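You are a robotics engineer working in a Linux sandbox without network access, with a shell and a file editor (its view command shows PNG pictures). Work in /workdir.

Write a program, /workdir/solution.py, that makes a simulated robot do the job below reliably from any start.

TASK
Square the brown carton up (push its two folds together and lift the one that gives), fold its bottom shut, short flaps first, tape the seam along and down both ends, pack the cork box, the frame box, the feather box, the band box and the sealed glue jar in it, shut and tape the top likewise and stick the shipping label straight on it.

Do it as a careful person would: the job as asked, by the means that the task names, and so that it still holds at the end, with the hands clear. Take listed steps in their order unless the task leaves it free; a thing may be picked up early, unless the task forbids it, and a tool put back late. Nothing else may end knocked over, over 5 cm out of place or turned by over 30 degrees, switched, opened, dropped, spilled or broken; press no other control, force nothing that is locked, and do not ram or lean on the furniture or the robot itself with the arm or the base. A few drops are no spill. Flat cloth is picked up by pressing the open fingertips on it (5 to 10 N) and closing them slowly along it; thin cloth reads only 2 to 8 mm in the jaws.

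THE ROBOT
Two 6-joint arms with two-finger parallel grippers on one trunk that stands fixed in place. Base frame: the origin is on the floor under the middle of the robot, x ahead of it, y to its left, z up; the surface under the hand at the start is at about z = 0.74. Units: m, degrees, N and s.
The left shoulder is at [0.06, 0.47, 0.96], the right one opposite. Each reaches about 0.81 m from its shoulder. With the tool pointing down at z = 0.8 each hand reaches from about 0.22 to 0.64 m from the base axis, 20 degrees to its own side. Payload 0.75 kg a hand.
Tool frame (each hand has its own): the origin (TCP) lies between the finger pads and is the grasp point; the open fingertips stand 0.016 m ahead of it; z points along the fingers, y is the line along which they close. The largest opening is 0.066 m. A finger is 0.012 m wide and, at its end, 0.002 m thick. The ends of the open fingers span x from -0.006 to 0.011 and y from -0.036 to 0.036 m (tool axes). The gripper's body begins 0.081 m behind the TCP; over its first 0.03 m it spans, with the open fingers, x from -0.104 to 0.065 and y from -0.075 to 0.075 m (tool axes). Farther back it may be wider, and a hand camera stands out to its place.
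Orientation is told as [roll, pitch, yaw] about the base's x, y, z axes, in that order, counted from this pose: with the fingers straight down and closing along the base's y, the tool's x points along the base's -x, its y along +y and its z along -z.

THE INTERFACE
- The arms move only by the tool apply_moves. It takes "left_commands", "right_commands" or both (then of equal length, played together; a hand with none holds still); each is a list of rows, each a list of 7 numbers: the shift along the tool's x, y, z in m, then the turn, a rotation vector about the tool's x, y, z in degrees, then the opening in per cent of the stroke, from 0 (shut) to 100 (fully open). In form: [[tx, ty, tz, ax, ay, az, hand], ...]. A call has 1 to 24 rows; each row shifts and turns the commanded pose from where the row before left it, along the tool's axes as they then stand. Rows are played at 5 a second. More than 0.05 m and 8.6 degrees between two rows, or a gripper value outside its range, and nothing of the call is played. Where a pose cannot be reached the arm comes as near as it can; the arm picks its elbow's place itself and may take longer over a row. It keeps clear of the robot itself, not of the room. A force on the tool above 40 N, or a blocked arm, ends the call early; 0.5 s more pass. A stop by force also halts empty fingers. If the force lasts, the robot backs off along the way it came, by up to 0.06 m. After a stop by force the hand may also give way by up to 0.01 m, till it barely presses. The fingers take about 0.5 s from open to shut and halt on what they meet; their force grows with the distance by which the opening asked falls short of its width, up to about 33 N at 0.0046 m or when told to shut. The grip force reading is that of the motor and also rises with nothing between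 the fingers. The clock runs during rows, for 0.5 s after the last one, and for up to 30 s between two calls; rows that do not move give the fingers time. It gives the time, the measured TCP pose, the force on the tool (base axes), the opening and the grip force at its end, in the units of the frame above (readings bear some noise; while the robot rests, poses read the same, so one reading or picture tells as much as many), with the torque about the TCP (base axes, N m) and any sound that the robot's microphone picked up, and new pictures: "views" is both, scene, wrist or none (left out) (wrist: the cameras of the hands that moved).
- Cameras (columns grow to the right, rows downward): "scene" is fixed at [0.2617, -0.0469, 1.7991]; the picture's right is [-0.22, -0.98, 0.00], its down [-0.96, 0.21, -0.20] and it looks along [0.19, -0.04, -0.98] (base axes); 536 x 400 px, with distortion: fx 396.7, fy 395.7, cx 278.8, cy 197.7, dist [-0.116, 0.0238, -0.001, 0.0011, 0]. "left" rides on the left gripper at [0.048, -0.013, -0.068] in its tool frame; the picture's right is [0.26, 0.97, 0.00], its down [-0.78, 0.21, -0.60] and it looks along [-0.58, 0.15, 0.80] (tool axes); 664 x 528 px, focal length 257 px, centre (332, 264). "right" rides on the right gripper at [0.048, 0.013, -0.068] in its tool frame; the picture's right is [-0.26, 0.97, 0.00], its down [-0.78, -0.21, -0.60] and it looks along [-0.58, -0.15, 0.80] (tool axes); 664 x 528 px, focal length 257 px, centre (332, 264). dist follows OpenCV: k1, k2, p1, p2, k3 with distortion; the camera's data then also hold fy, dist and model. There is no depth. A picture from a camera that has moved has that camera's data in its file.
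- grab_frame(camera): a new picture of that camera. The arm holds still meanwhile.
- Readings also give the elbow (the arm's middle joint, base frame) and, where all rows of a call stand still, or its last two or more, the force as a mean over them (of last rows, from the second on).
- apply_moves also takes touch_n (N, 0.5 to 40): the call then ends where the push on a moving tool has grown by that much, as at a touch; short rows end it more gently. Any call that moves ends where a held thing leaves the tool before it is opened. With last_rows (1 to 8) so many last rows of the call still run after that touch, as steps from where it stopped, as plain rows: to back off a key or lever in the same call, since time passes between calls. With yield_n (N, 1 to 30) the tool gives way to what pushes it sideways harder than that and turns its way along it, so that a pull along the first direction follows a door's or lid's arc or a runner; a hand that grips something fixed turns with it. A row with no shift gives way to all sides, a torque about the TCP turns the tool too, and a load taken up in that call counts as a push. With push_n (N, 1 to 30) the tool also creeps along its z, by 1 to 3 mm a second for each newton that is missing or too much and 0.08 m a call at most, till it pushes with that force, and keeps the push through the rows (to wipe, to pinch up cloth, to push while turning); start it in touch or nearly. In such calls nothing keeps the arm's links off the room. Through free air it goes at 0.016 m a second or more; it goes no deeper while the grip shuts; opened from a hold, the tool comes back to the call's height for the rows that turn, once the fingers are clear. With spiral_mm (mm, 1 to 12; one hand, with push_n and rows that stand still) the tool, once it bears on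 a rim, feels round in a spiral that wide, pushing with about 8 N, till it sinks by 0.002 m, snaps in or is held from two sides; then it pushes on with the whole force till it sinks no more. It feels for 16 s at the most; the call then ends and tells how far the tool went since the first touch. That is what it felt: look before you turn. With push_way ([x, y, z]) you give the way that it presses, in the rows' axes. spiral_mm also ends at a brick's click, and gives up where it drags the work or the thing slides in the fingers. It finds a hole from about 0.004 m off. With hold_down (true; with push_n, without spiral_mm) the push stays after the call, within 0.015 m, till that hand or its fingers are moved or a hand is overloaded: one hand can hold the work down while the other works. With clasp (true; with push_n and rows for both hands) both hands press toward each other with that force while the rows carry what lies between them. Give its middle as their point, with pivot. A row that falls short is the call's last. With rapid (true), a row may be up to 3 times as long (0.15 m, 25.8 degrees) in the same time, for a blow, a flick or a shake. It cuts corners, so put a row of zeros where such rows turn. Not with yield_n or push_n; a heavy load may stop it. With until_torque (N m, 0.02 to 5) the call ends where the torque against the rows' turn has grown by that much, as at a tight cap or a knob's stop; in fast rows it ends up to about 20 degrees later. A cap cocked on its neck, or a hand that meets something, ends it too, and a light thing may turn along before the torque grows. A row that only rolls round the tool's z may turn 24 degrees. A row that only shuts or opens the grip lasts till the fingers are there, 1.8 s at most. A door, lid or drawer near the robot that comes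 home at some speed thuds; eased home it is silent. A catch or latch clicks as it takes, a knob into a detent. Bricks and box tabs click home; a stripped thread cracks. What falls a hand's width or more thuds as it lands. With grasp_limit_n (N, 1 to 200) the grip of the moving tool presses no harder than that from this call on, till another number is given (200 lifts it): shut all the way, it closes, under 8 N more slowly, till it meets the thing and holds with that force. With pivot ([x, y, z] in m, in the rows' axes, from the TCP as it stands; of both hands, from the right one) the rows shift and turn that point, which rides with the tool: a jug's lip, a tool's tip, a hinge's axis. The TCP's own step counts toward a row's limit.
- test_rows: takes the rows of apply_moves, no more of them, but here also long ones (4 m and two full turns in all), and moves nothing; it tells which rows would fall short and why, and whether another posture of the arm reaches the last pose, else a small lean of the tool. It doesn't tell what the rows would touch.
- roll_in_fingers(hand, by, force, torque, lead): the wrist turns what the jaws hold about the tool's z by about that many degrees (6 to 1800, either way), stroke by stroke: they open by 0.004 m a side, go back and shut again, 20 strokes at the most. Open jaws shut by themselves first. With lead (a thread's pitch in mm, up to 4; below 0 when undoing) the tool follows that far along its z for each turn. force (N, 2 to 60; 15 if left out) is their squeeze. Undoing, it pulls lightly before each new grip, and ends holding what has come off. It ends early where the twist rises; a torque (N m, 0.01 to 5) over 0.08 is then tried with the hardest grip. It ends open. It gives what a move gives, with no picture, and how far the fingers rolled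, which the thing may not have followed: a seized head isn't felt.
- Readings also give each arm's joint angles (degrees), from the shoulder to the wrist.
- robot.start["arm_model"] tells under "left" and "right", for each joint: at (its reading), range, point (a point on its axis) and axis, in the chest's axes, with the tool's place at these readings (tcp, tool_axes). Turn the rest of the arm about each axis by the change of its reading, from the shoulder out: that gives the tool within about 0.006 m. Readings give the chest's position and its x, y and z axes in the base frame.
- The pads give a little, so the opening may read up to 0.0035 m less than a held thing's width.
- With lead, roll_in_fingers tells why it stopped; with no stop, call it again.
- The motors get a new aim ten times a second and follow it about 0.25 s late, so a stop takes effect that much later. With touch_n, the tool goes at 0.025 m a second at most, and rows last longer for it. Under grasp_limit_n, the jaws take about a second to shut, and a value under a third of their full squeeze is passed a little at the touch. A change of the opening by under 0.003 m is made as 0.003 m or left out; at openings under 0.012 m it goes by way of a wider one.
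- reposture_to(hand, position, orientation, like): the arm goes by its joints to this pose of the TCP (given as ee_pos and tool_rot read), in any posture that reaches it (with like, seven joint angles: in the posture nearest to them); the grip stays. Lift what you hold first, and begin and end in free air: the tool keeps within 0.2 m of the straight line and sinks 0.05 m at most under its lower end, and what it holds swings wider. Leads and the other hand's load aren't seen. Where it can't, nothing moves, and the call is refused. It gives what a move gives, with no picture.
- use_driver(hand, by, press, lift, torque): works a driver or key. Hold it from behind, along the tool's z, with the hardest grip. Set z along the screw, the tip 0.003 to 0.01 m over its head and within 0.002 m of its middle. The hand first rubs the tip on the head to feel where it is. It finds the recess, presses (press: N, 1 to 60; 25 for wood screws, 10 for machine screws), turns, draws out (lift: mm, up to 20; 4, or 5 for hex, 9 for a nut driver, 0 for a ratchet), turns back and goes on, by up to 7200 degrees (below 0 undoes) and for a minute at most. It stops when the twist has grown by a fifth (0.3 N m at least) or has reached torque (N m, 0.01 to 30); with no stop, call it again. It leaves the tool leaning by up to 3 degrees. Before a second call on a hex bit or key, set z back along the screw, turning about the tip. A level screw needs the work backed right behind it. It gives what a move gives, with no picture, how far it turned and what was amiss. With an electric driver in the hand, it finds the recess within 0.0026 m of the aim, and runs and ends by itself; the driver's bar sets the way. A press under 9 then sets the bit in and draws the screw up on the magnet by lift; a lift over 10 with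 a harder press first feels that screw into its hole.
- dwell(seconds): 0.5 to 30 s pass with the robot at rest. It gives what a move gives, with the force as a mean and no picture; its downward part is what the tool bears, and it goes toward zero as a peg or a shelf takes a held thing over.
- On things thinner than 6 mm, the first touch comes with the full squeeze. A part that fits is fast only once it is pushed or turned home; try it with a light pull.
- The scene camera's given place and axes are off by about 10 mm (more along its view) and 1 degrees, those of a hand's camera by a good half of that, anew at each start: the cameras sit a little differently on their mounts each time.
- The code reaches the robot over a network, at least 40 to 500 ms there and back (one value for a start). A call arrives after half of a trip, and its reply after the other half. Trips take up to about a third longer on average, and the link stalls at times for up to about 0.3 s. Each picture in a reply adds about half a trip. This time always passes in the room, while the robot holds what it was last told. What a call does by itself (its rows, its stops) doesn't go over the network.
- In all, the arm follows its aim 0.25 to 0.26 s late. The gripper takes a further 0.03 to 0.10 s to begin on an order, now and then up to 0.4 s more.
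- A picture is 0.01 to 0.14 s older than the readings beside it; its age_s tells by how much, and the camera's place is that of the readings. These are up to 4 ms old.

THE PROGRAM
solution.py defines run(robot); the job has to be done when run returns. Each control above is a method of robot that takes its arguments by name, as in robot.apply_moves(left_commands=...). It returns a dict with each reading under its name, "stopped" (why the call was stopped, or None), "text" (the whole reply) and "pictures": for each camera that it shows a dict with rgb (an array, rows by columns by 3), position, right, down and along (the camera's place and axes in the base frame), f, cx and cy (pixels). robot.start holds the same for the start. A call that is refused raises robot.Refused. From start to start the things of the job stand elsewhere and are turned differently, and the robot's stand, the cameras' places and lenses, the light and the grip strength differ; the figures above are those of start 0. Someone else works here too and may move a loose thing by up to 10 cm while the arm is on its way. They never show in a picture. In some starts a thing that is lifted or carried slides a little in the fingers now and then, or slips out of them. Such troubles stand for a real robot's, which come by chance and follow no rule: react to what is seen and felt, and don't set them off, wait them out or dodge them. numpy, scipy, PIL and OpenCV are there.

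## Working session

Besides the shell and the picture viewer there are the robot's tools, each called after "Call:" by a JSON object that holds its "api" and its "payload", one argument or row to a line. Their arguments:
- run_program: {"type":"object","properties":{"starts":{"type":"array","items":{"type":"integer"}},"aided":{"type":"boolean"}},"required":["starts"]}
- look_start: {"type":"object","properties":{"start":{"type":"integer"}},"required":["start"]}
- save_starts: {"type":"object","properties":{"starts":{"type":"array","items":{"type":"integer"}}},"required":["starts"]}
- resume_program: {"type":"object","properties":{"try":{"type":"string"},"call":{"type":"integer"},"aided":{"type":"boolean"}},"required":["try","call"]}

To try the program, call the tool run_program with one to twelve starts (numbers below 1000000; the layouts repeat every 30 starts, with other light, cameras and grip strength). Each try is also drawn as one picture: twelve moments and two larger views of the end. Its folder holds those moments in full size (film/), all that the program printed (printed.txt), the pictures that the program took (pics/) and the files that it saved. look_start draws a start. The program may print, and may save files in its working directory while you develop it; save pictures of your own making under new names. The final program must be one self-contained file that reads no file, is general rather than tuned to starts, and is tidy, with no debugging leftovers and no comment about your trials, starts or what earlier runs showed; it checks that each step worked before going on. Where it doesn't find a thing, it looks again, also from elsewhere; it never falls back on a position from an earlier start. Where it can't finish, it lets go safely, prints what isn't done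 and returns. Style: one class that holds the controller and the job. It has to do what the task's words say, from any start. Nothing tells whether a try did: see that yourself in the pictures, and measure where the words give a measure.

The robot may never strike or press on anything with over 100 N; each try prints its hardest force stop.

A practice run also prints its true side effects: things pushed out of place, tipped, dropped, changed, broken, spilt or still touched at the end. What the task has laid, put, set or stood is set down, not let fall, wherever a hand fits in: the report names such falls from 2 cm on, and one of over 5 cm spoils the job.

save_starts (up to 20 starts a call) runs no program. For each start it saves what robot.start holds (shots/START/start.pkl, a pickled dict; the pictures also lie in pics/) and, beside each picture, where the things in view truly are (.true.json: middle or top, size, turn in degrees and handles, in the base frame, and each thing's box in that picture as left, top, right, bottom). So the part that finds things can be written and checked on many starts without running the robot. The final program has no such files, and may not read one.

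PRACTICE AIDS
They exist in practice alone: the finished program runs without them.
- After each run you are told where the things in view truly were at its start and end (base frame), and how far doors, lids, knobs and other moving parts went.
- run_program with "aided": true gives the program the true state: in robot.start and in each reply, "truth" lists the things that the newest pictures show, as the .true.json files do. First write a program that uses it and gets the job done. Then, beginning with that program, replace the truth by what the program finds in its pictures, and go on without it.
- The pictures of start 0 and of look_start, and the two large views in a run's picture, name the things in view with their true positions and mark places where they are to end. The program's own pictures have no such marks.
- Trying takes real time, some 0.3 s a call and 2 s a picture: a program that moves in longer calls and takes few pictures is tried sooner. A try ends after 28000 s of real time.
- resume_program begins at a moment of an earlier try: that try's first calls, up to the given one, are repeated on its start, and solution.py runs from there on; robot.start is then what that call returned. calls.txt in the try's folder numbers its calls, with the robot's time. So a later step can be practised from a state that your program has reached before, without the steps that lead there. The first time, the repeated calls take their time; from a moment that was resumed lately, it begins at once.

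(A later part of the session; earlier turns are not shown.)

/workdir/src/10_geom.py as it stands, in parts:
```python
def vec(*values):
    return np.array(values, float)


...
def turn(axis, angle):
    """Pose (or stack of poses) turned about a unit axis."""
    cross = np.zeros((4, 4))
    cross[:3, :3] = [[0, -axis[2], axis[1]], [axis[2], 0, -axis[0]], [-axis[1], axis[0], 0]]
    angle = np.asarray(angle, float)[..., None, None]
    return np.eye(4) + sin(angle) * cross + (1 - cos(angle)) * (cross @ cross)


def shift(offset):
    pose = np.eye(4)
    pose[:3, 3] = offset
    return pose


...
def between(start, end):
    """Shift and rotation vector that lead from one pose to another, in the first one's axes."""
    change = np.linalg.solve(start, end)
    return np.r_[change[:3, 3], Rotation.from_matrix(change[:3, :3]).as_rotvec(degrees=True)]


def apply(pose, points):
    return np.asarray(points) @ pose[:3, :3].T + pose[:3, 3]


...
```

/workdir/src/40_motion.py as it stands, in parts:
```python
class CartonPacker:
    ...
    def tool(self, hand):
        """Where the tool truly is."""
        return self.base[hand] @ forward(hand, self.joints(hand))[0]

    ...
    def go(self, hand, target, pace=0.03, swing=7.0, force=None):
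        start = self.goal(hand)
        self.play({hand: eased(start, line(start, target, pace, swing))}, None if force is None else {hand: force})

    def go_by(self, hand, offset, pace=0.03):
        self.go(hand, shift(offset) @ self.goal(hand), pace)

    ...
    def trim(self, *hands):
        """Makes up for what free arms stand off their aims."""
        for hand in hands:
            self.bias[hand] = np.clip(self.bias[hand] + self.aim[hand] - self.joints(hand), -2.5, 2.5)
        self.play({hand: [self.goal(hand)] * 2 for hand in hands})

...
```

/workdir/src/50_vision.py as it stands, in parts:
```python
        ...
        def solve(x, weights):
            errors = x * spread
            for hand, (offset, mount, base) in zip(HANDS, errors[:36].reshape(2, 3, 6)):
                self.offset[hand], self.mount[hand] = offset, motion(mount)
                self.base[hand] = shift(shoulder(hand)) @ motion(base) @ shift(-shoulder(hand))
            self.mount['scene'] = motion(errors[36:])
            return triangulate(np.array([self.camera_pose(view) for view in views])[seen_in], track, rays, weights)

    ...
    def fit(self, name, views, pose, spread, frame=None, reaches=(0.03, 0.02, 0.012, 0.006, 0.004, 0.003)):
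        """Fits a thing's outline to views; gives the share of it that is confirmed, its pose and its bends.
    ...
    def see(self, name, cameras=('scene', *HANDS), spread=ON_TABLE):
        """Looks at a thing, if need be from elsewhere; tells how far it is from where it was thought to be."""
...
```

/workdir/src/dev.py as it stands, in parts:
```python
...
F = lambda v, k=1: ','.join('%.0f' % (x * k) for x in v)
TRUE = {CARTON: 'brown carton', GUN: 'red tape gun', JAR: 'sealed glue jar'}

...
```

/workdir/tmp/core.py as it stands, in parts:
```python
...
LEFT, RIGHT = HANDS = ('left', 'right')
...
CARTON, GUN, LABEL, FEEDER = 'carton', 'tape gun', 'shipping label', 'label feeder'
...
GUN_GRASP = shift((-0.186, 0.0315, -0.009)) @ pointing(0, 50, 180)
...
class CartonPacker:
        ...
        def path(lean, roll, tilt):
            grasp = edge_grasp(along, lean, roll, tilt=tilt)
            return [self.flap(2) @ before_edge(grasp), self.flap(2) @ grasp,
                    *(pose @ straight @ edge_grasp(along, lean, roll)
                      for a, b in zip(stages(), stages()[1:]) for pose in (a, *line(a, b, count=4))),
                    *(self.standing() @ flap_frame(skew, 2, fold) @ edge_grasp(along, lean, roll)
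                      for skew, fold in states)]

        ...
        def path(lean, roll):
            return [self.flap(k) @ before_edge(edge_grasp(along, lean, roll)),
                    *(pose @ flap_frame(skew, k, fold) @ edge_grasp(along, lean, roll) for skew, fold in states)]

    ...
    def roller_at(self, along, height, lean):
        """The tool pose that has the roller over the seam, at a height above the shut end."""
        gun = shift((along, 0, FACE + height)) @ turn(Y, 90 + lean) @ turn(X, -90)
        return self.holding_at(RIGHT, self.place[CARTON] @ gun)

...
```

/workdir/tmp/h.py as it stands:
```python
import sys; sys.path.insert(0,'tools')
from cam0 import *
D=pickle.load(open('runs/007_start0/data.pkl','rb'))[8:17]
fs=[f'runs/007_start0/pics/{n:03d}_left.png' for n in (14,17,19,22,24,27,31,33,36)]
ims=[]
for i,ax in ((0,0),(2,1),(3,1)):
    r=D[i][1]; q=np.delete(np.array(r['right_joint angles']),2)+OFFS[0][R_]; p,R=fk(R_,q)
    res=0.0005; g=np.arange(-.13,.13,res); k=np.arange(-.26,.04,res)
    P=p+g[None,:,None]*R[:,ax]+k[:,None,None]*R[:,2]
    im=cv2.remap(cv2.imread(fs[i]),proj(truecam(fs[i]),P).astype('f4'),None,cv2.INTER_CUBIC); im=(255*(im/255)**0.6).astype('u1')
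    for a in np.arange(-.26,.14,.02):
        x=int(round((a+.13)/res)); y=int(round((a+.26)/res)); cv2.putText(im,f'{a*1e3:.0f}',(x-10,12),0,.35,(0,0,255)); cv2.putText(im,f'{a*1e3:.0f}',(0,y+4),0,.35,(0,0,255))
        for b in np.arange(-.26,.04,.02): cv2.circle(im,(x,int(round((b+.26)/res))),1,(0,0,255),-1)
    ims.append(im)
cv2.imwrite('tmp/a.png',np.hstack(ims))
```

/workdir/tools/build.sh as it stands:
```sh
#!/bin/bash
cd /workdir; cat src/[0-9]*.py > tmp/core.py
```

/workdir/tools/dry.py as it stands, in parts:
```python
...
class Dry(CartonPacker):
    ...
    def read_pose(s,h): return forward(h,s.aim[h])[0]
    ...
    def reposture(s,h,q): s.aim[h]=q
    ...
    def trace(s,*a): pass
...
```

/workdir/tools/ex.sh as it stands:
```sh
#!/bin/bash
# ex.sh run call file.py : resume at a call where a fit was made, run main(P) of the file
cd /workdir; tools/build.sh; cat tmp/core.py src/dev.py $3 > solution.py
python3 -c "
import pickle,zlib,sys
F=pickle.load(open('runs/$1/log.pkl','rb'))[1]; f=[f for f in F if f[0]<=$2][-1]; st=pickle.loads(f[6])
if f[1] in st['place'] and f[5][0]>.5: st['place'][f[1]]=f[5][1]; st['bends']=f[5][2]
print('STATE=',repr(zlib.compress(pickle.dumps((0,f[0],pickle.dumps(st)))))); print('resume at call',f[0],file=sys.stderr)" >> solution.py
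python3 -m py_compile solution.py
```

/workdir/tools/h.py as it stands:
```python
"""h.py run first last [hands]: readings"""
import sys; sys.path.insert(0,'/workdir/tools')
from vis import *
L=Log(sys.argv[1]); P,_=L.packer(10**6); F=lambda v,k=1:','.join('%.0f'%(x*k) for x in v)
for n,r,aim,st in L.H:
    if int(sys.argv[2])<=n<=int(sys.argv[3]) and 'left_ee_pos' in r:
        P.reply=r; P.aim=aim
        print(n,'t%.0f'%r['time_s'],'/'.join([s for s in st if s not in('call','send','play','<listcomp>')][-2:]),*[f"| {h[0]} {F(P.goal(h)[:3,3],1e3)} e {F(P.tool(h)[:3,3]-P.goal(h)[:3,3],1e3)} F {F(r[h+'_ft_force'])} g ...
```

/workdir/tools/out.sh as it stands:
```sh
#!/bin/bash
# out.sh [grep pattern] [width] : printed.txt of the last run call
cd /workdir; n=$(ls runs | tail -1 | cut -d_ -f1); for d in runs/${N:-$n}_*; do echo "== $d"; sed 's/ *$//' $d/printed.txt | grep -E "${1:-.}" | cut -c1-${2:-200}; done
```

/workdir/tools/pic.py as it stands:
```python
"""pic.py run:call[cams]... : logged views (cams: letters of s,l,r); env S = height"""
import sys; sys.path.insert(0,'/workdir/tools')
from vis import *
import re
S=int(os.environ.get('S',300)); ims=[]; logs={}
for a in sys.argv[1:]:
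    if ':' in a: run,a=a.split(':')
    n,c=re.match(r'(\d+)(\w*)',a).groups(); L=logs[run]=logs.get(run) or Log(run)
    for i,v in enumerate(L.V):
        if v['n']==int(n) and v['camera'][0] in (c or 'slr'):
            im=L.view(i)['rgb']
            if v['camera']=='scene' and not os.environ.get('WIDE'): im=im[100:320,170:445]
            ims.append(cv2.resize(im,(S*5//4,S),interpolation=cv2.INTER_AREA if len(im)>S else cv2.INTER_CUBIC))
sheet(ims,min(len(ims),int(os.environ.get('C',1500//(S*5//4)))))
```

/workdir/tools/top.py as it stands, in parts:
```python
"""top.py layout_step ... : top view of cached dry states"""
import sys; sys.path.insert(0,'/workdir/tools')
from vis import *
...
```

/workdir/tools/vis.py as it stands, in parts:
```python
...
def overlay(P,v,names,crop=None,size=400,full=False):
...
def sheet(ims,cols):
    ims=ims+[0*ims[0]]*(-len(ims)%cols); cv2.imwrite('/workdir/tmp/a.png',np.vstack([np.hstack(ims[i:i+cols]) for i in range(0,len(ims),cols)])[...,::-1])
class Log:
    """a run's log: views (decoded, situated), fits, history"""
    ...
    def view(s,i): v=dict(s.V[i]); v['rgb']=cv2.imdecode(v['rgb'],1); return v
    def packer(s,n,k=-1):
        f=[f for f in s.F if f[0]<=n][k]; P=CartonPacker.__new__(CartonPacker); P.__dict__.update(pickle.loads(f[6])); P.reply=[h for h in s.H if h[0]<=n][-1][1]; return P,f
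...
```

View /workdir/tmp/a.png

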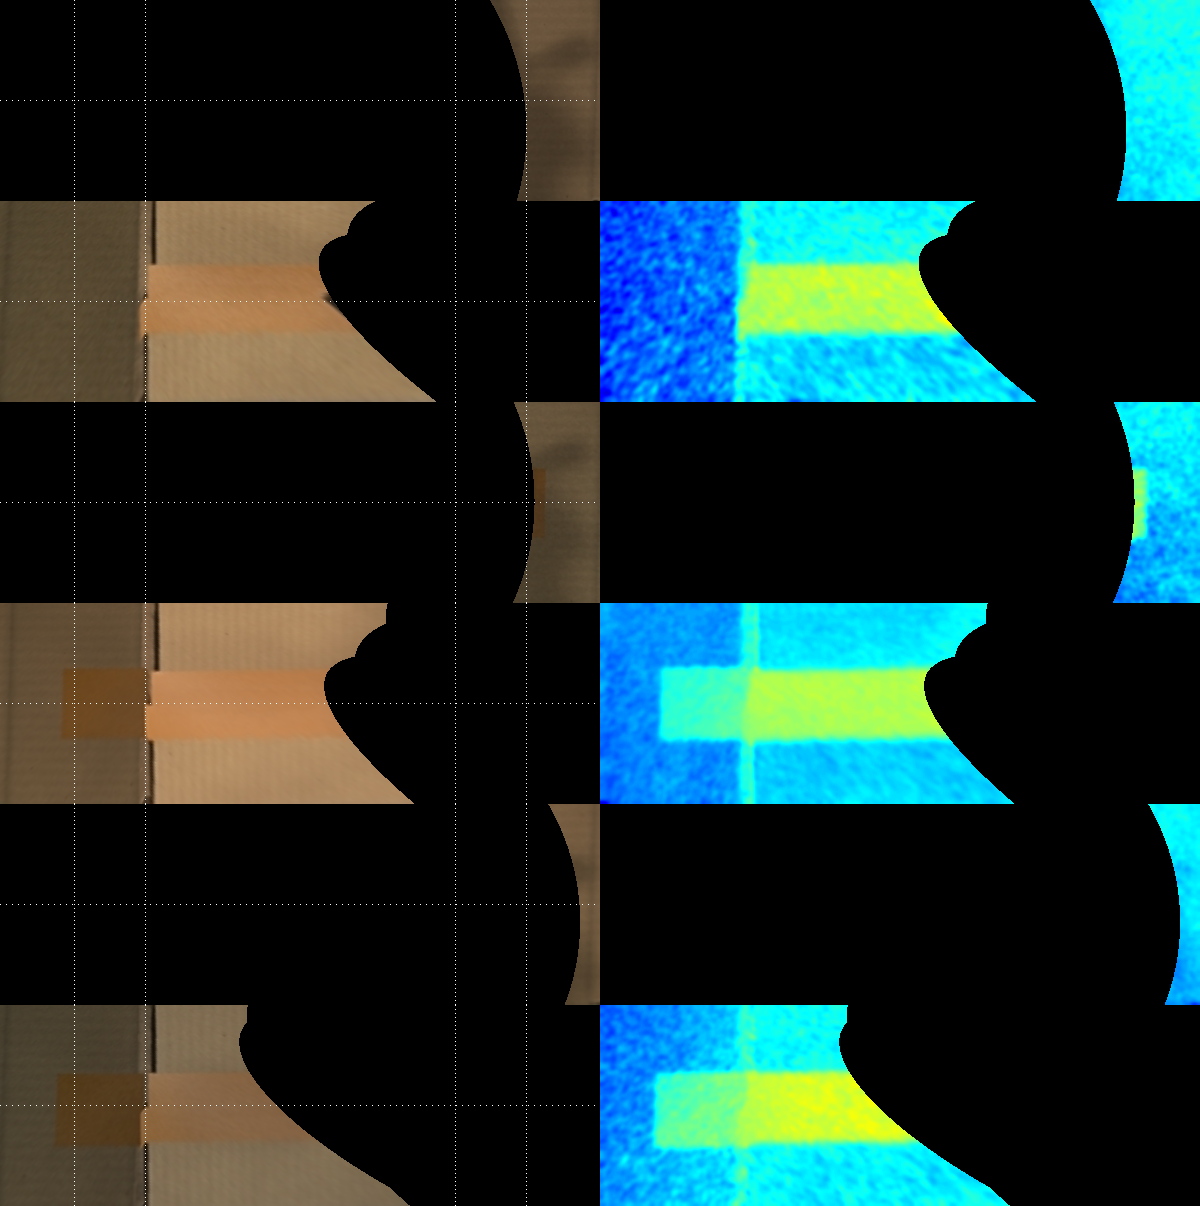

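```bash
cd /workdir && cat > exp/gun1.py <<'EOF'
import sys; sys.path.insert(0,'/workdir/tools')
from vis import *
ims=[]
for run,n in (('088_start3',315),('088_start5',234),('088_start7',222),('088_start8',267)):
    L=Log(run); P,f=L.packer(n); V=[L.view(i) for i in f[2]]; t=V[0]['truth']['red tape gun']; T=P.tool(RIGHT); g=np.linalg.inv(GUN_GRASP)
    print(run,'true tilt',t['tilt'],'nominal %.1f'%np.degrees(np.arccos((T@g)[2,2])))
    for vs in ('r','s','l','slr'):
        o=[]
        for d in (0,6,12):
            sh,q,_=P.fit(GUN,[v for v in V if v['camera'][0] in vs],T@turn(Y,-d)@g,(0.003, 0.0005, 0.003, 0.5, 10, 0.5),T)
            o.append('%.2f t%.1f %s'%(sh,np.degrees(np.arccos(q[2,2])),(between(T@g,q)*np.repeat([1e3,1],3)).round().astype(int)))
        print('  ',vs,*o,sep=' | ')
    P.held[RIGHT]=GUN,np.linalg.solve(T,q)
    if len(ims)<6: ims+=[overlay(P,v,[GUN],False,500) for v in V]
    del L
sheet(ims,3)
EOF
python3 exp/gun1.py; grep -A12 '352 MISHAP' runs/088_start7/printed.txt | cut -c1-150
```

```text
088_start3 true tilt 97 nominal 89.1
   | r | 0.76 t89.6 [ 7  0 -7  0  1  0] | 0.38 t94.6 [  5   1 -18   0   5   0] | 0.42 t95.7 [  4   0 -21   0   7   0]
   | s | 0.50 t96.0 [ -1   0 -21   0   7   0] | 0.52 t96.7 [ -1   0 -24   0   8   0] | 0.48 t96.8 [ -1   0 -24   0   8   0]
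   | l | 0.00 t89.1 [0 0 0 0 0 0] | 0.00 t95.1 [  0   0 -19   0   6   0] | 0.00 t101.1 [ -2   0 -39   0  12   0]
   | slr | 0.37 t94.5 [  5   0 -19   0   5   0] | 0.49 t96.5 [  4   1 -23   0   7   1] | 0.47 t96.7 [  3   0 -24   0   8   0]
088_start5 true tilt 99 nominal 89.0
   | r | 0.40 t94.9 [  6  -1 -24   0   6   0] | 0.50 t99.5 [  2   0 -34   0  10   0] | 0.50 t99.5 [  2   0 -34   0  10   0]
   | s | 0.58 t98.4 [ -2   0 -33   0   9   0] | 0.53 t98.6 [ -2   0 -34   0  10   0] | 0.53 t98.6 [ -2   0 -34   0  10   0]
   | l | 0.00 t89.0 [0 0 0 0 0 0] | 0.00 t95.0 [  0   0 -19   0   6   0] | 0.00 t101.0 [ -2   0 -39   0  12   0]
   | slr | 0.55 t96.6 [  5   0 -28   0   8   0] | 0.58 t98.9 [  3   1 -34   0  10   0] | 0.58 t98.9 [  3   1 -34   0  10   0]
088_start7 true tilt 91 nominal 89.6
   | r | 0.51 t92.7 [ -2  -1 -10   0   3   0] | 0.51 t92.7 [ -2  -1 -10   0   3   0] | 0.34 t96.9 [ -2   2 -22  -1   7   0]
   | s | 0.65 t90.2 [-1  1 -4  0  1  0] | 0.62 t90.4 [-1  1 -5  0  1  0] | 0.60 t90.7 [-1  1 -6  0  1  0]
   | l | 0.00 t89.6 [0 0 0 0 0 0] | 0.00 t95.6 [  0   0 -19   0   6   0] | 0.00 t101.6 [ -2   0 -39   0  12   0]
   | slr | 0.59 t90.7 [ 0  0 -6  0  1  0] | 0.58 t90.8 [ 0  0 -7  0  1  0] | 0.49 t91.4 [ 0  0 -8  0  2  0]
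088_start8 true tilt 90 nominal 89.4
   | r | 0.31 t88.5 [ 2  0  1  0 -1  0] | 0.36 t88.0 [ 2 -1  2  0 -1  0] | 0.29 t94.8 [ -1   0 -21   0   5   0]
   | s | 0.74 t91.2 [ 1  0 -8  0  2  0] | 0.74 t91.3 [ 1  0 -8  0  2  0] | 0.74 t91.3 [ 1  0 -8  0  2  0]
   | l | 0.00 t89.4 [0 0 0 0 0 0] | 0.00 t95.4 [  0   0 -19   0   6   0] | 0.00 t101.4 [ -2   0 -39   0  12   0]
   | slr | 0.56 t90.5 [ 1 -1 -4  0  1  0] | 0.55 t90.5 [ 1 -1 -5  0  1  0] | 0.59 t92.0 [  0  -1 -12   0   3   0]
  352 MISHAP seal:1751 inspect_tape:1738 at 407,-143,871/141 nz-90 err 0,-2,-1/-0.8 sq 88(89) lb94 rb94 bb90 fb90 l e1,-3,-10 F-0,5,-0 r e2,-1,-14 F-7
  358 see carto sh0.83 x1 d1 ?
  366 see tape  sh0.79 x1 d1 err 2,1,-0/-1
  369 see tape  sh0.68 x1 d1 err 3,1,-0/-1
  NOTE 374 stopped in row 6 (right hand): the held thing left the tool; the commanded pose is now the measured one
Mishap: a move ended early (stopped in row 6 (right hand): the held thing left the tool; the commanded pose is now the measured one).
  374 MISHAP seal:1748 lay_tape:1678 move:824 travel:815 play:608 send:627 at 408,-146,871/141 nz-90 err -0,1,-1/-0.6 sq 88(88) rb99 bb91 fb90 lb94 l 
  383 see carto sh0.83 x1 d3 ?
  391 see tape  sh0.78 x1 d2 err 2,1,-0/-0
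  394 see tape  sh0.72 x1 d1 err 2,2,-0/-0
  401 grip 0.44 [  2.   1. -26.   0.   7.   0.] err -1,0,-6/7 tilt97 l e-0,-3,2 F3,-7,30 r e3,-1,-18 F-9,-2,-7
  402 see carto sh0.81 x1 d2 at 409,-148,871/141 nz-90 err -3,2,-2/-0.6 sq 88(88) rb103 bb91 fb90 lb96
  405 wall err -1,1,-7/7 tilt92 l e-0,-3,2 F2,-8,30 r e3,-1,-1 F12,1,-3
```

View /workdir/tmp/a.png

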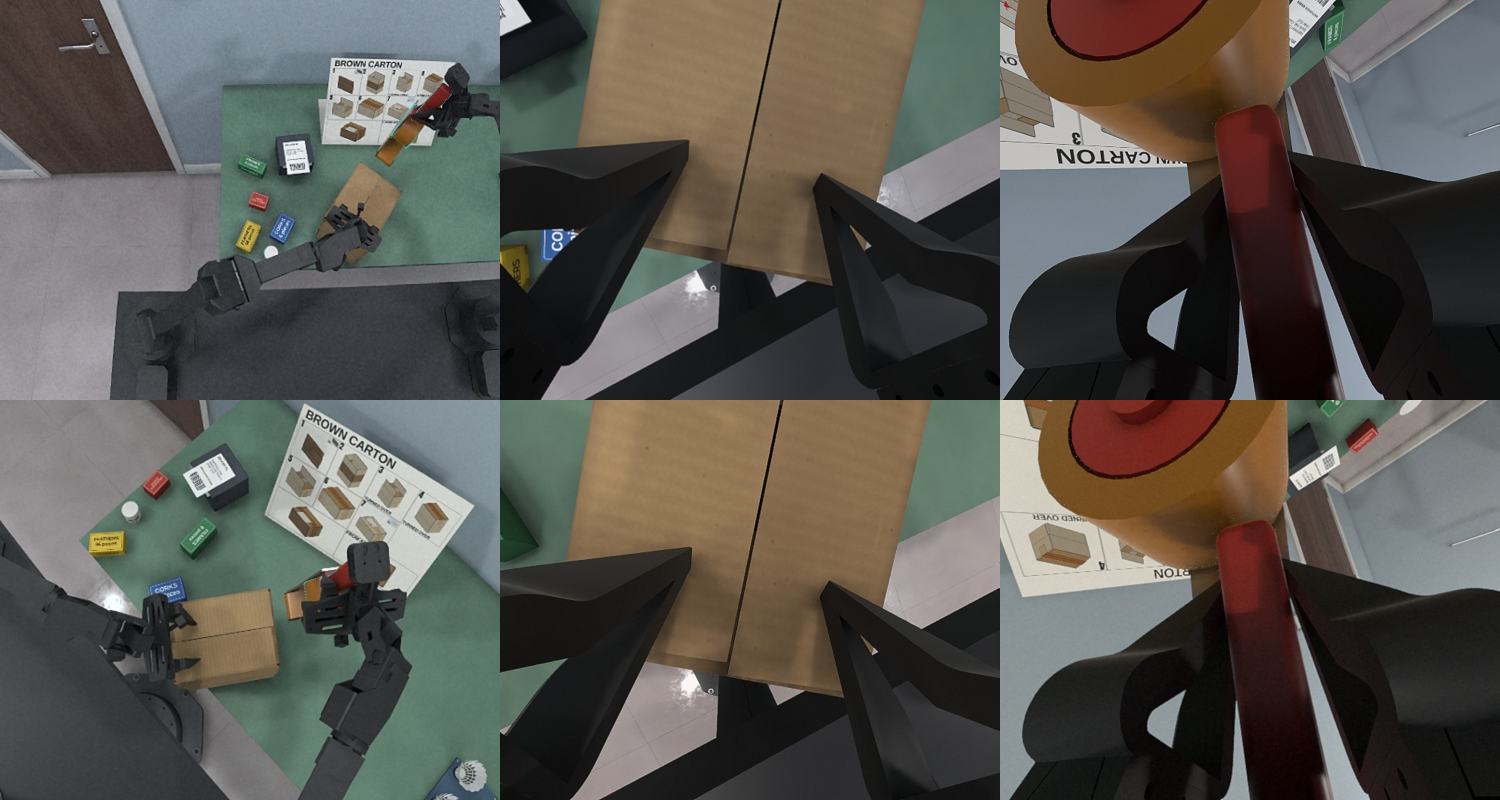

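```bash
cd /workdir && S=290 C=4 python3 tools/pic.py 088_start3:314r 088_start5:233r 088_start7:221r 088_start8:266r 088_start3:360r 088_start5:279r 088_start7:261r 088_start8:306r; python3 tools/h.py 088_start3 307 314 r;  python3 tools/h.py 088_start8 259 266 r; python3 tools/h.py 088_start7 370 374 r
```

```text
307 t727 look/look | r 445,-585,801 e -1,0,-3 F 6,-3,-5 g65.6
308 t728 pick/go | r 445,-585,794 e -0,-1,0 F 2,-0,3 g65.6
309 t730 pick/go | r 445,-585,761 e -1,1,-1 F -4,2,4 g65.6
310 t732 pick/grip | r 445,-585,761 e 0,-0,-1 F -5,0,4 g21.8
311 t734 go_by/go | r 445,-585,821 e -3,-2,-6 F 4,-2,-10 g21.8
312 t739 move/travel | r 546,-245,1132 e 26,-84,-2 F 1,-0,-10 g21.8
313 t743 move/travel | r 546,-245,1132 e -0,-1,-4 F -10,-2,-8 g21.8
314 t744 look/look | r 546,-245,1132 e -0,-1,-5 F -9,-2,-8 g21.8
259 t715 look/look | r 465,-606,802 e -0,-1,-1 F -1,-1,-4 g66.0
260 t716 pick/go | r 465,-607,795 e 1,-1,0 F -2,0,3 g66.0
261 t718 pick/go | r 465,-607,762 e 0,1,-1 F -5,1,4 g66.0
262 t720 pick/grip | r 465,-607,762 e 2,-0,-0 F -4,1,5 g21.9
263 t723 go_by/go | r 465,-607,822 e -1,-1,-4 F 4,-2,-9 g21.9
264 t729 move/travel | r 546,-260,1132 e 30,-84,-53 F 0,0,-9 g21.9
265 t732 move/travel | r 546,-260,1132 e 0,-0,-6 F -7,0,-8 g21.9
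266 t734 look/look | r 546,-260,1132 e 0,0,-6 F -8,-0,-8 g21.9
370 t925 pick/go | r 458,-426,797 e -1,-0,-0 F -2,0,4 g65.6
371 t927 pick/go | r 458,-426,764 e 0,-1,-0 F -3,-0,3 g65.6
372 t928 pick/grip | r 458,-426,764 e 1,-1,-0 F -4,-1,5 g21.9
373 t931 go_by/go | r 458,-426,824 e -3,-0,-6 F 4,-1,-8 g21.9
374 t933 move/travel | r 563,-260,1134 e -39,-127,-246 F -0,-1,-1 g0.0
```

View /workdir/tmp/a.png

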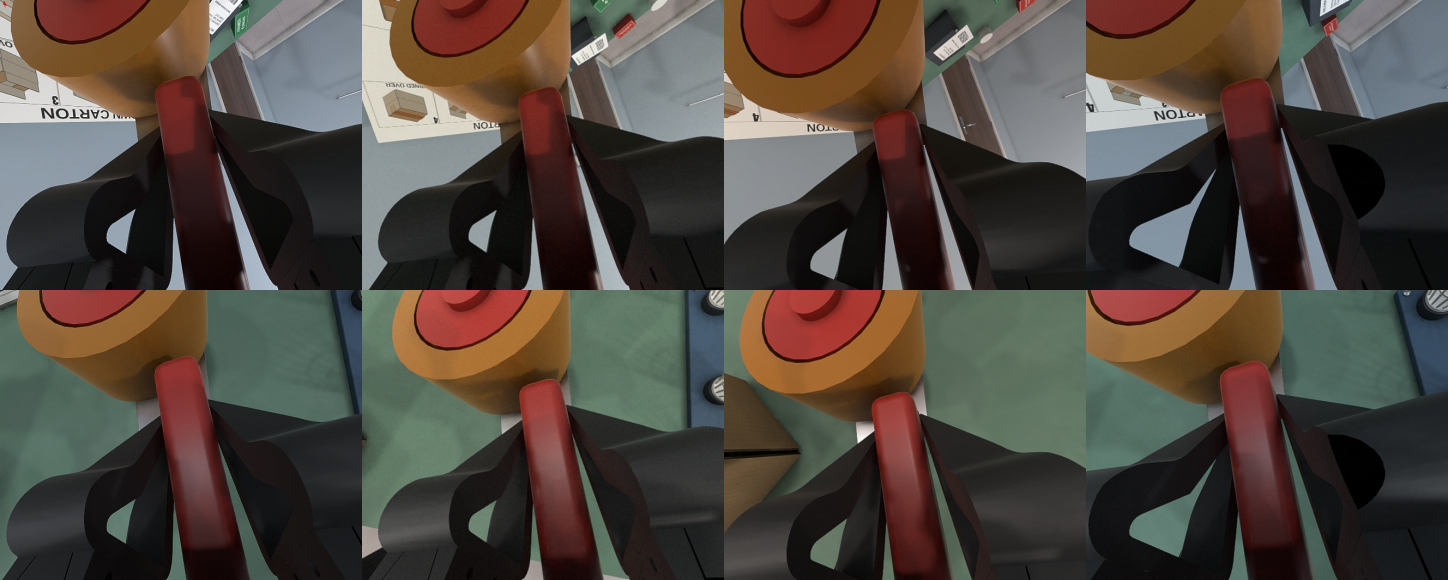

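```bash
cd /workdir && cat > exp/gun2.py <<'EOF'
import sys; sys.path.insert(0,'/workdir/tools')
from vis import *
ims=[]; D=[]
for run,ns in (('088_start3',(314,360)),('088_start5',(233,279)),('088_start7',(221,261)),('088_start8',(266,306))):
    L=Log(run)
    for n in ns:
        P,f=L.packer(n); V=[L.view(i) for i in f[2]]; t=V[0]['truth']['red tape gun']; T=P.tool(RIGHT); g=np.linalg.inv(GUN_GRASP)
        if not D: print(t)
        D.append((P,V))
        c=apply(np.linalg.inv(T@g),t['centre']+P.sh)-vec(-.1405,.0495,0)
        o=[]
        for sp in ((0, 0, 0, 0, 10, 0),(.003,0,.003,0,10,0),(.003,.001,.003,2,10,2)):
            R=[P.fit(GUN,V,T@shift(.005*Z)@turn(Y,-d)@shift(-.005*Z)@g,sp,T@shift(.005*Z),reaches=(.006,.004,.003,.002)) for d in (-4,0,4,8,12,16)]
            sh,q,_=max(R,key=first)
            o.append('%.2f t%.1f %s'%(sh,np.degrees(np.arccos(q[2,2])),(between(T,q@GUN_GRASP)*np.repeat([1e3,1],3)).round().astype(int)))
        print(run[-1],n,'true',t['tilt'],(c*1e3).round(),*o,sep=' | ')
        P.held[RIGHT]=GUN,np.linalg.solve(T,q); ims.append(overlay(P,V[0],[GUN],False,700)[:400,:500])
    del L
sheet(ims[:6],3)
EOF
python3 exp/gun2.py
```

```text
{'name': 'red tape gun', 'centre': [0.558, -0.259, 1.079], 'size': [0.307, 0.125, 0.058], 'yaw': 85.0, 'tilt': 97, 'foot_top_z': [0.918, 1.239], 'handles': [[0.543, -0.263, 1.173]]}
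3 | 314 | true | 97 | [-1. -1. -5.] | 0.25 t97.7 [ 1  0  0  0 -9  0] | 0.37 t96.2 [ 2  0  2  0 -7  0] | 0.35 t92.5 [ 2  0  2 -1 -3  0]
3 | 360 | true | 11 | [ 4.  1. -7.] | 0.18 t2.5 [0 0 0 0 4 0] | 0.77 t10.3 [ 5  0  6  0 -8  0] | 0.53 t13.4 [  4   0   4   1 -11   1]
5 | 233 | true | 99 | [ -2.   4. -11.] | 0.33 t100.4 [  1   0   0   0 -11   0] | 0.46 t98.8 [  1   0   2   0 -10   0] | 0.45 t99.2 [  1  -1   0   0 -10   2]
5 | 279 | true | 9 | [ 6. -2. -7.] | 0.73 t9.5 [  1   0   0   0 -11   0] | 0.72 t9.1 [  1   0   1   0 -11   0] | 0.73 t10.5 [  2   1   1   1 -12   0]
7 | 221 | true | 91 | [-5.  1. -5.] | 0.41 t93.5 [ 0  0  0  0 -4  0] | 0.49 t91.8 [-2  0  0  0 -2  0] | 0.48 t91.4 [-2  0  1 -1 -2  0]
7 | 261 | true | 6 | [-1. -1. -7.] | 0.75 t7.4 [  1   0   0   0 -10   0] | 0.74 t6.8 [ 1  0  1  0 -9  0] | 0.78 t6.5 [ 1  0  2  0 -9  0]
8 | 266 | true | 90 | [-4. -2. -2.] | 0.30 t84.7 [0 0 0 0 5 0] | 0.32 t92.6 [ 1  0  0  0 -3  0] | 0.37 t85.9 [-1 -1  2  0  4  1]
8 | 306 | true | 7 | [-3.  1. -4.] | 0.64 t2.4 [ 0  0  0  0 -2  0] | 0.59 t3.7 [ 1  0  0  0 -3  0] | 0.67 t7.2 [ 0  0  2  0 -7  0]
```

View /workdir/tmp/a.png

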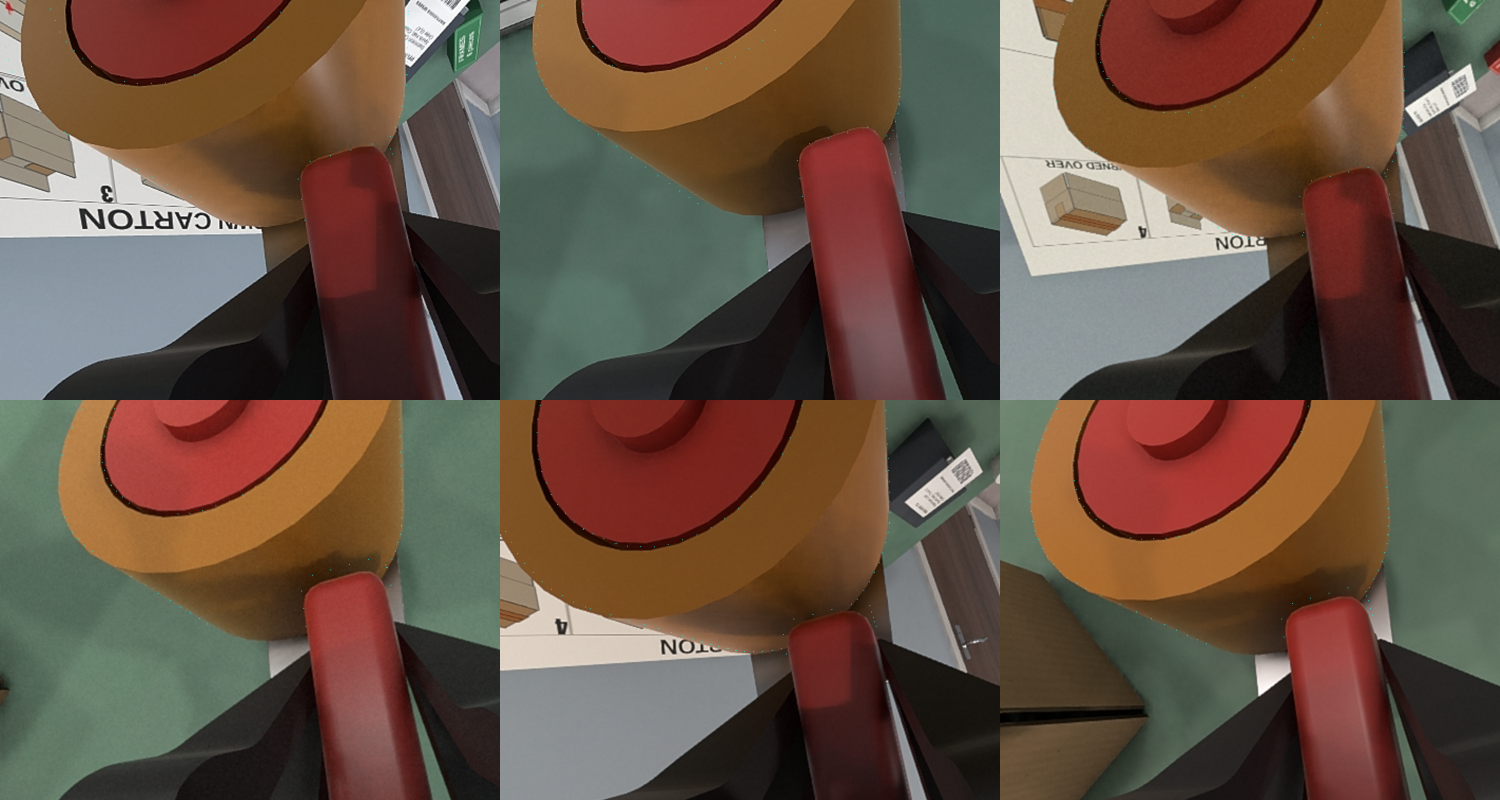

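```bash
cd /workdir && cat > exp/g2.py <<'EOF'
def main(P):
    P.go(RIGHT,P.roller_at(-0.1,0.03,6),0.01)
    for a,h in ((-0.05,0.02),(-0.03,0.02)):
        P.go(RIGHT,P.roller_at(a,h,6),0.006); P.trim(RIGHT); P.see(CARTON); P.trace('g',GUN)
    P.go(RIGHT,P.roller_at(-0.12,0.06,0),0.01)
    q=P.aim[RIGHT]; a=P.read_pose(RIGHT); s0=P.sent[RIGHT]
    P.reposture(RIGHT,q); print(P.reply['text'][:1500]); print(between(s0,P.sent[RIGHT]),between(a,P.read_pose(RIGHT)),between(P.sent[RIGHT],P.read_pose(RIGHT)))
    P.sent[RIGHT]=P.read_pose(RIGHT)
    P.go_by(RIGHT,0.03*Z); P.trace('up',GUN); P.go_by(RIGHT,-0.03*Z); P.trace('down',GUN)
EOF
tools/ex.sh 088_start3 315 exp/g2.py
```

```text
resume at call 315
```

Call:
{"api": "resume_program", "payload": {
  "try": "088_start3",
  "call": 315,
  "aided": true
}}

```text
start 3: the program ran to its end; ended at 762 s after 11 calls; force stops 1, the hardest at 46 N; side effects: order carton back bottom is still touched; order carton front bottom is still touched; order gun is still touched; picture: runs/089_start3/film.png
truly, at the start (base frame, m): cork box middle [0.4, 0.059, 0.753], turned -168.0 degrees; brown carton inside top [0.419, -0.211, 0.818], turned -75.0 degrees; frame box middle [0.593, 0.196, 0.76], turned -116.0 degrees; feather box middle [0.351, 0.213, 0.755], turned -25.0 degrees; band box middle [0.468, 0.176, 0.754], turned 70.0 degrees; sealed glue jar middle [0.51, 0.015, 0.759], turned -130.0 degrees; shipping label middle [0.595, 0.045, 0.815], turned -85.0 degrees; brown carton left bottom flap middle [0.372, -0.192, 0.748], turned to 0.0 degrees (shut 90.0, open 0.0); brown carton front bottom flap middle [0.377, -0.222, 0.742], turned to 0.0 degrees (shut 90.0, open 0.0); brown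 carton left wall middle [0.454, -0.17, 0.748], turned to 2.0 degrees (shut 90.0, open 0.0); brown carton back bottom flap middle [0.417, -0.367, 0.751], turned to 0.0 degrees (shut 90.0, open 0.0); brown carton left top flap middle [0.536, -0.147, 0.748], turned to 0.0 degrees (shut 90.0, open 0.0); brown carton back wall middle [0.502, -0.343, 0.751], turned to 178.0 degrees (shut 90.0, open 0.0); brown carton front top flap middle [0.548, -0.175, 0.742], turned to 0.0 degrees (shut 90.0, open 0.0); brown carton back top flap middle [0.588, -0.32, 0.751], turned to 0.0 degrees (shut 90.0, open 0.0); leaflet middle [0.771, -0.275, 0.873], turned -91.0 degrees
truly, at the end (base frame, m): brown carton middle [0.439, -0.076, 0.866], turned 143.0 degrees; cork box middle [0.375, 0.099, 0.753], turned -30.0 degrees; brown carton inside top [0.392, -0.137, 0.911], turned 143.0 degrees; frame box middle [0.593, 0.196, 0.76], turned -116.0 degrees; feather box middle [0.351, 0.213, 0.755], turned -25.0 degrees; band box middle [0.468, 0.176, 0.754], turned 70.0 degrees; sealed glue jar middle [0.294, 0.141, 0.759], turned -129.0 degrees; shipping label middle [0.595, 0.045, 0.815], turned -85.0 degrees; brown carton right bottom flap middle [0.334, -0.095, 0.911], turned to 93.0 degrees (shut 90.0, open 0.0); brown carton back bottom flap middle [0.364, -0.164, 0.917], turned to 90.4 degrees (shut 90.0, open 0.0); red tape gun middle [0.527, -0.236, 1.126], turned 56.0 degrees; brown carton right wall middle [0.305, -0.07, 0.866], turned to 87.5 degrees (shut 90.0, open 0.0); brown carton front bottom flap middle [0.416, -0.106, 0.917], turned to 90.3 degrees (shut 90.0, open 0.0); brown carton back wall middle [0.341, -0.194, 0.866], turned to 92.5 degrees (shut 90.0, open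 0.0); brown carton left bottom flap middle [0.446, -0.175, 0.913], turned to 90.7 degrees (shut 90.0, open 0.0); brown carton right top flap middle [0.305, -0.07, 0.781], turned to -0.0 degrees (shut 90.0, open 0.0)
truly, parts that move: brown carton left bottom flap turns from 90 (shut) to 0 (open) degrees: 0 at the start, 0 to 151.8 on the way, 90.7 at the end; brown carton front bottom flap turns from 90 (shut) to 0 (open) degrees: 0 at the start, -29 to 90.3 on the way, 90.3 at the end; brown carton left wall turns from 90 (shut) to 0 (open) degrees: 2 at the start, 2 to 135 on the way, 87.5 at the end; brown carton back bottom flap turns from 90 (shut) to 0 (open) degrees: 0 at the start, -25.1 to 90.4 on the way, 90.4 at the end; brown carton left top flap turns from 90 (shut) to 0 (open) degrees: 0 at the start, 0 to 0 on the way, 0 at the end; brown carton back wall turns from 90 (shut) to 0 (open) degrees: 178 at the start, 45 to 178 on the way, 92.5 at the end; brown carton front top flap turns from 90 (shut) to 0 (open) degrees: 0 at the start, 0 to 4.4 on the way, 2.1 at the end; brown carton back top flap turns from 90 (shut) to 0 (open) degrees: 0 at the start, -0.1 to 5.6 on the way, 4.7 at the end
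```

```bash
cd /workdir && tools/out.sh . 250 | grep -v '^left_\|^right_\|^chest'; n=$(tools/out.sh see | awk '/see/{printf $1"l "}'); S=480 python3 tools/pic.py 089_start3:$n
```

```text
== runs/089_start3
  NOTE 316 stops so far: 1, the hardest at 46 N
  NOTE 317 stops so far: 1, the hardest at 46 N
  NOTE 318 stops so far: 1, the hardest at 46 N
  NOTE 319 stops so far: 1, the hardest at 46 N
  319 see carto sh0.90 x1 d0 at 386,-134,868/143 nz-90 err 1,-1,-0/0.1 sq 88(87) rb93 bb90 fb90 lb91
  319 g err 2,-1,-9/30 tilt100 l e1,-2,2 F0,-0,22 r e-3,1,0 F4,4,-5
  NOTE 320 stops so far: 1, the hardest at 46 N
  NOTE 321 stops so far: 1, the hardest at 46 N
  NOTE 322 stops so far: 1, the hardest at 46 N
  322 see carto sh0.88 x1 d0 at 386,-134,868/143 nz-90 err 1,-1,-0/0.1 sq 88(87) rb93 bb90 fb90 lb91
  322 g err 2,-1,-10/31 tilt100 l e1,-2,2 F0,0,22 r e-0,0,-0 F6,3,-2
  NOTE 323 stops so far: 1, the hardest at 46 N
  NOTE 324 stops so far: 1, the hardest at 46 N
time_s: 759.7
stops so far: 1, the hardest at 46 N
[ 0.004  0.    -0.     0.53   0.48  -0.091] [ 0.006 -0.004  0.005  0.719  1.384  0.319] [ 0.008 -0.002  0.005 -0.239  1.444  0.464]
  NOTE 325 stops so far: 1, the hardest at 46 N
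  325 up err 2,0,-9/11 tilt100 l e1,-2,2 F1,-0,22 r e1,2,-3 F-10,-2,-11
  NOTE 326 stops so far: 1, the hardest at 46 N
  326 down err 2,0,-9/-28 tilt101 l e1,-2,2 F1,-0,23 r e3,2,-1 F11,2,1
ALL DONE 326
END 12:51:25 cpu 1 pics 6
```

View /workdir/tmp/a.png

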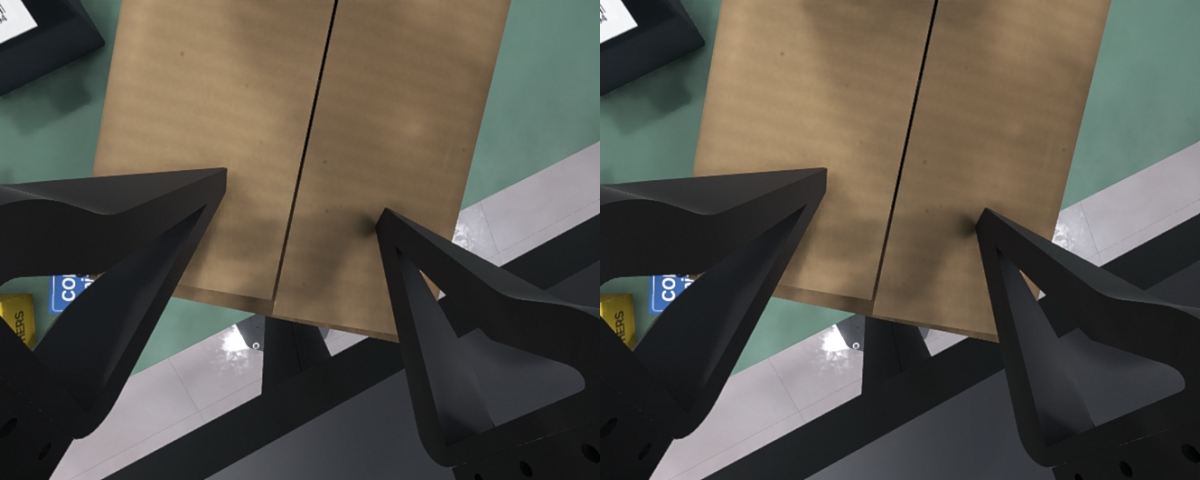

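```bash
cd /workdir && cat > tmp/q.py <<'EOF'
import sys; sys.path.insert(0,'/workdir/tools')
from vis import *
for r in ('086_start0',*['088_start%d'%k for k in range(1,9)]):
    L=Log(r); print(r,'grip',max(h[1].get('right_gripper_force',0) for h in L.H),max(h[1].get('left_gripper_force',0) for h in L.H),'cam',[v['told'][:3,3] for v in L.V if v['camera']=='scene'][0]); del L
EOF
python3 tmp/q.py; grep -h 'grip 0' runs/088_start4/printed.txt | cut -c1-90; for k in 1 2 6; do echo == $k; grep -v 'stops so far: 1, the hardest at .. N$' runs/088_start$k/printed.txt | awk '/Mishap/{m++} m<3' | tail -$((k==1?16:9)) | sed 's/ *$//' | cut -c1-230; done
```

```text
086_start0 grip 33.6 33.4 cam [ 0.262 -0.047  1.799]
088_start1 grip 0.5 23.3 cam [0.118 0.419 1.946]
088_start2 grip 0.2 13.1 cam [ 0.229 -0.199  1.798]
088_start3 grip 33.8 33.6 cam [0.037 0.186 1.882]
088_start4 grip 32.9 32.8 cam [0.326 0.19  1.72 ]
088_start5 grip 27.7 27.7 cam [ 0.323 -0.295  1.747]
088_start6 grip 13.2 12.7 cam [ 0.214 -0.134  1.84 ]
088_start7 grip 33.6 33.4 cam [0.305 0.032 1.8  ]
088_start8 grip 32.9 32.6 cam [ 0.076 -0.226  2.119]
  74 grip 0.85 [ 2.  0.  3. -0.  0.  0.] err 1,-0,-1/-0 l e0,-2,-4 F7,-8,-3
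  234 grip 0.44 [ 5. -0. -9. -0.  3.  0.] err 2,1,-5/8 tilt94 l e-1,-3,2 F0,-2,22 r e-0,-1
  274 grip 0.70 [  2.  -6. -19.  -0.   6.  -1.] err 7,-0,-0/2 tilt6 r e0,8,-7 F-1,1,-2
== 1
Mishap: a move ended early (stopped in row 24 (right hand): the force on the tool passed its limit at 40 N (the readings are from after the stop); the commanded pose is now the measured one).
  112 MISHAP open_carton:1338 slide_flat:1315 play:608 send:627 at 402,-187,749/-102 nz-0 err -3,-7,-1/35.6 sq 2(2)  r e0,0,0 F4,2,3
  118 see carto sh0.94 x2 d41 ?
  120 see carto sh0.94 x1 d0 ?
  123 see carto sh0.86 x1 d1 at 402,-187,749/-102 nz-0 err 1,-3,-3/-0.8 sq 2(0)
  132 see carto sh0.92 x2 d25 at 415,-251,749/-109 nz-0 err 1,-3,-3/-0.2 sq 2(0)
  136 see carto sh0.87 x1 d1 at 415,-251,749/-109 nz-0 err 0,-3,-3/-0.6 sq 2(0)
  144 see carto sh0.90 x1 d4 at 396,-243,749/-117 nz-0 err 0,-3,-3/-0.6 sq 2(0)
  151 see carto sh0.73 x1 d3 at 396,-243,749/-117 nz0 err -1,-1,-3/-1.4 sq 2(0)
  157 in at 399,-247,749/-118 nz0 err -4,3,-3/-1.0 sq 2(0)  l e0,-1,2 F-4,7,6 r e-1,-1,-3 F2,1,5
  159 see carto sh0.68 x1 d7 at 401,-249,749/-118 nz0 err -1,-0,-3/-1.3 sq 2(0)
Mishap: a pose is out of reach.
  160 MISHAP open_carton:1340 lift_fold:1364 touch:1323 go:653 play:608 send:634 at 401,-249,749/-118 nz0 err -1,-0,-3/-1.3 sq 2(0)  l e0,0,0 F-8,10,22 r e0,0,0 F1,-2,2
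ERR 165 RuntimeError('a pose is out of reach') ['attempt:2020', 'let_go_safely:2009', 'park:830', 'move:824', 'travel:815', 'play:608', 'send:634']
END 12:17:28 cpu 74 pics 65

== 2
  A, P = np.array(A), np.array(P); R = Rotation.align_vectors(P - P.mean(0), A - A.mean(0))[0].as_matrix()
  139 see carto sh0.92 x1 d1 at 413,-266,746/-113 nz0 err 1,-1,-2/-0.3 sq 2(4)
  141 see carto sh0.92 x1 d0 at 413,-266,746/-113 nz0 err 1,-1,-2/-0.3 sq 2(4)
  NOTE 144 right hand out of reach, approached as far as the arm can: row 5 (row 5: the arm would meet the robot's body; short by 0.003 m and 3.0 degrees)
Mishap: a pose is out of reach.
  144 MISHAP open_carton:1340 lift_fold:1351 move:824 travel:815 play:608 send:634 at 413,-266,746/-113 nz0 err 1,-1,-2/-0.1 sq 2(4)  r e0,0,0 F2,-2,3
  150 see carto sh0.94 x1 d0 at 413,-266,746/-113 nz0 err 1,-1,-1/-0.3 sq 2(4)
  152 see carto sh0.93 x1 d0 at 413,-266,746/-113 nz0 err 1,-1,-1/-0.3 sq 2(4)
  NOTE 155 right hand out of reach, approached as far as the arm can: row 5 (row 5: the arm would meet the robot's body; short by 0.003 m and 3.0 degrees)
== 6
  110 see band  sh0.87 x1 d2 err 2,2,0/1
  116 grip 0.79 [ -1.   0.   2.  -0. -10.  -0.] err 0,1,0/2 tilt12 r e-3,11,10 F1,8,9
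  NOTE 117 stops so far: 1, the hardest at 46 N stopped in row 5 (right hand): the force on the tool passed its limit at 46 N (the readings are from after the stop); the commanded pose is now the measured one
Mishap: a move ended early (stopped in row 5 (right hand): the force on the tool passed its limit at 46 N (the readings are from after the stop); the commanded pose is now the measured one).
  117 MISHAP open_carton:1335 make_room:1236 <genexpr>:1236 ferry:1214 put:1152 go:653 play:608 send:627 at 386,-325,746/-77 nz0 err 5,-1,-1/0.6 sq 2(2)  r e0,0,0 F-1,4,7
  123 grip 0.80 [ -2.   0.   1.  -0. -16.  -0.] err 2,2,-1/2 tilt16 r e-4,-1,-15 F-6,-6,1
ERR 123 RuntimeError('the right arm cannot reach') ['attempt:2020', 'let_go_safely:2008', 'put:1152', 'go:653', 'play:597']
END 12:16:36 cpu 84 pics 48
```

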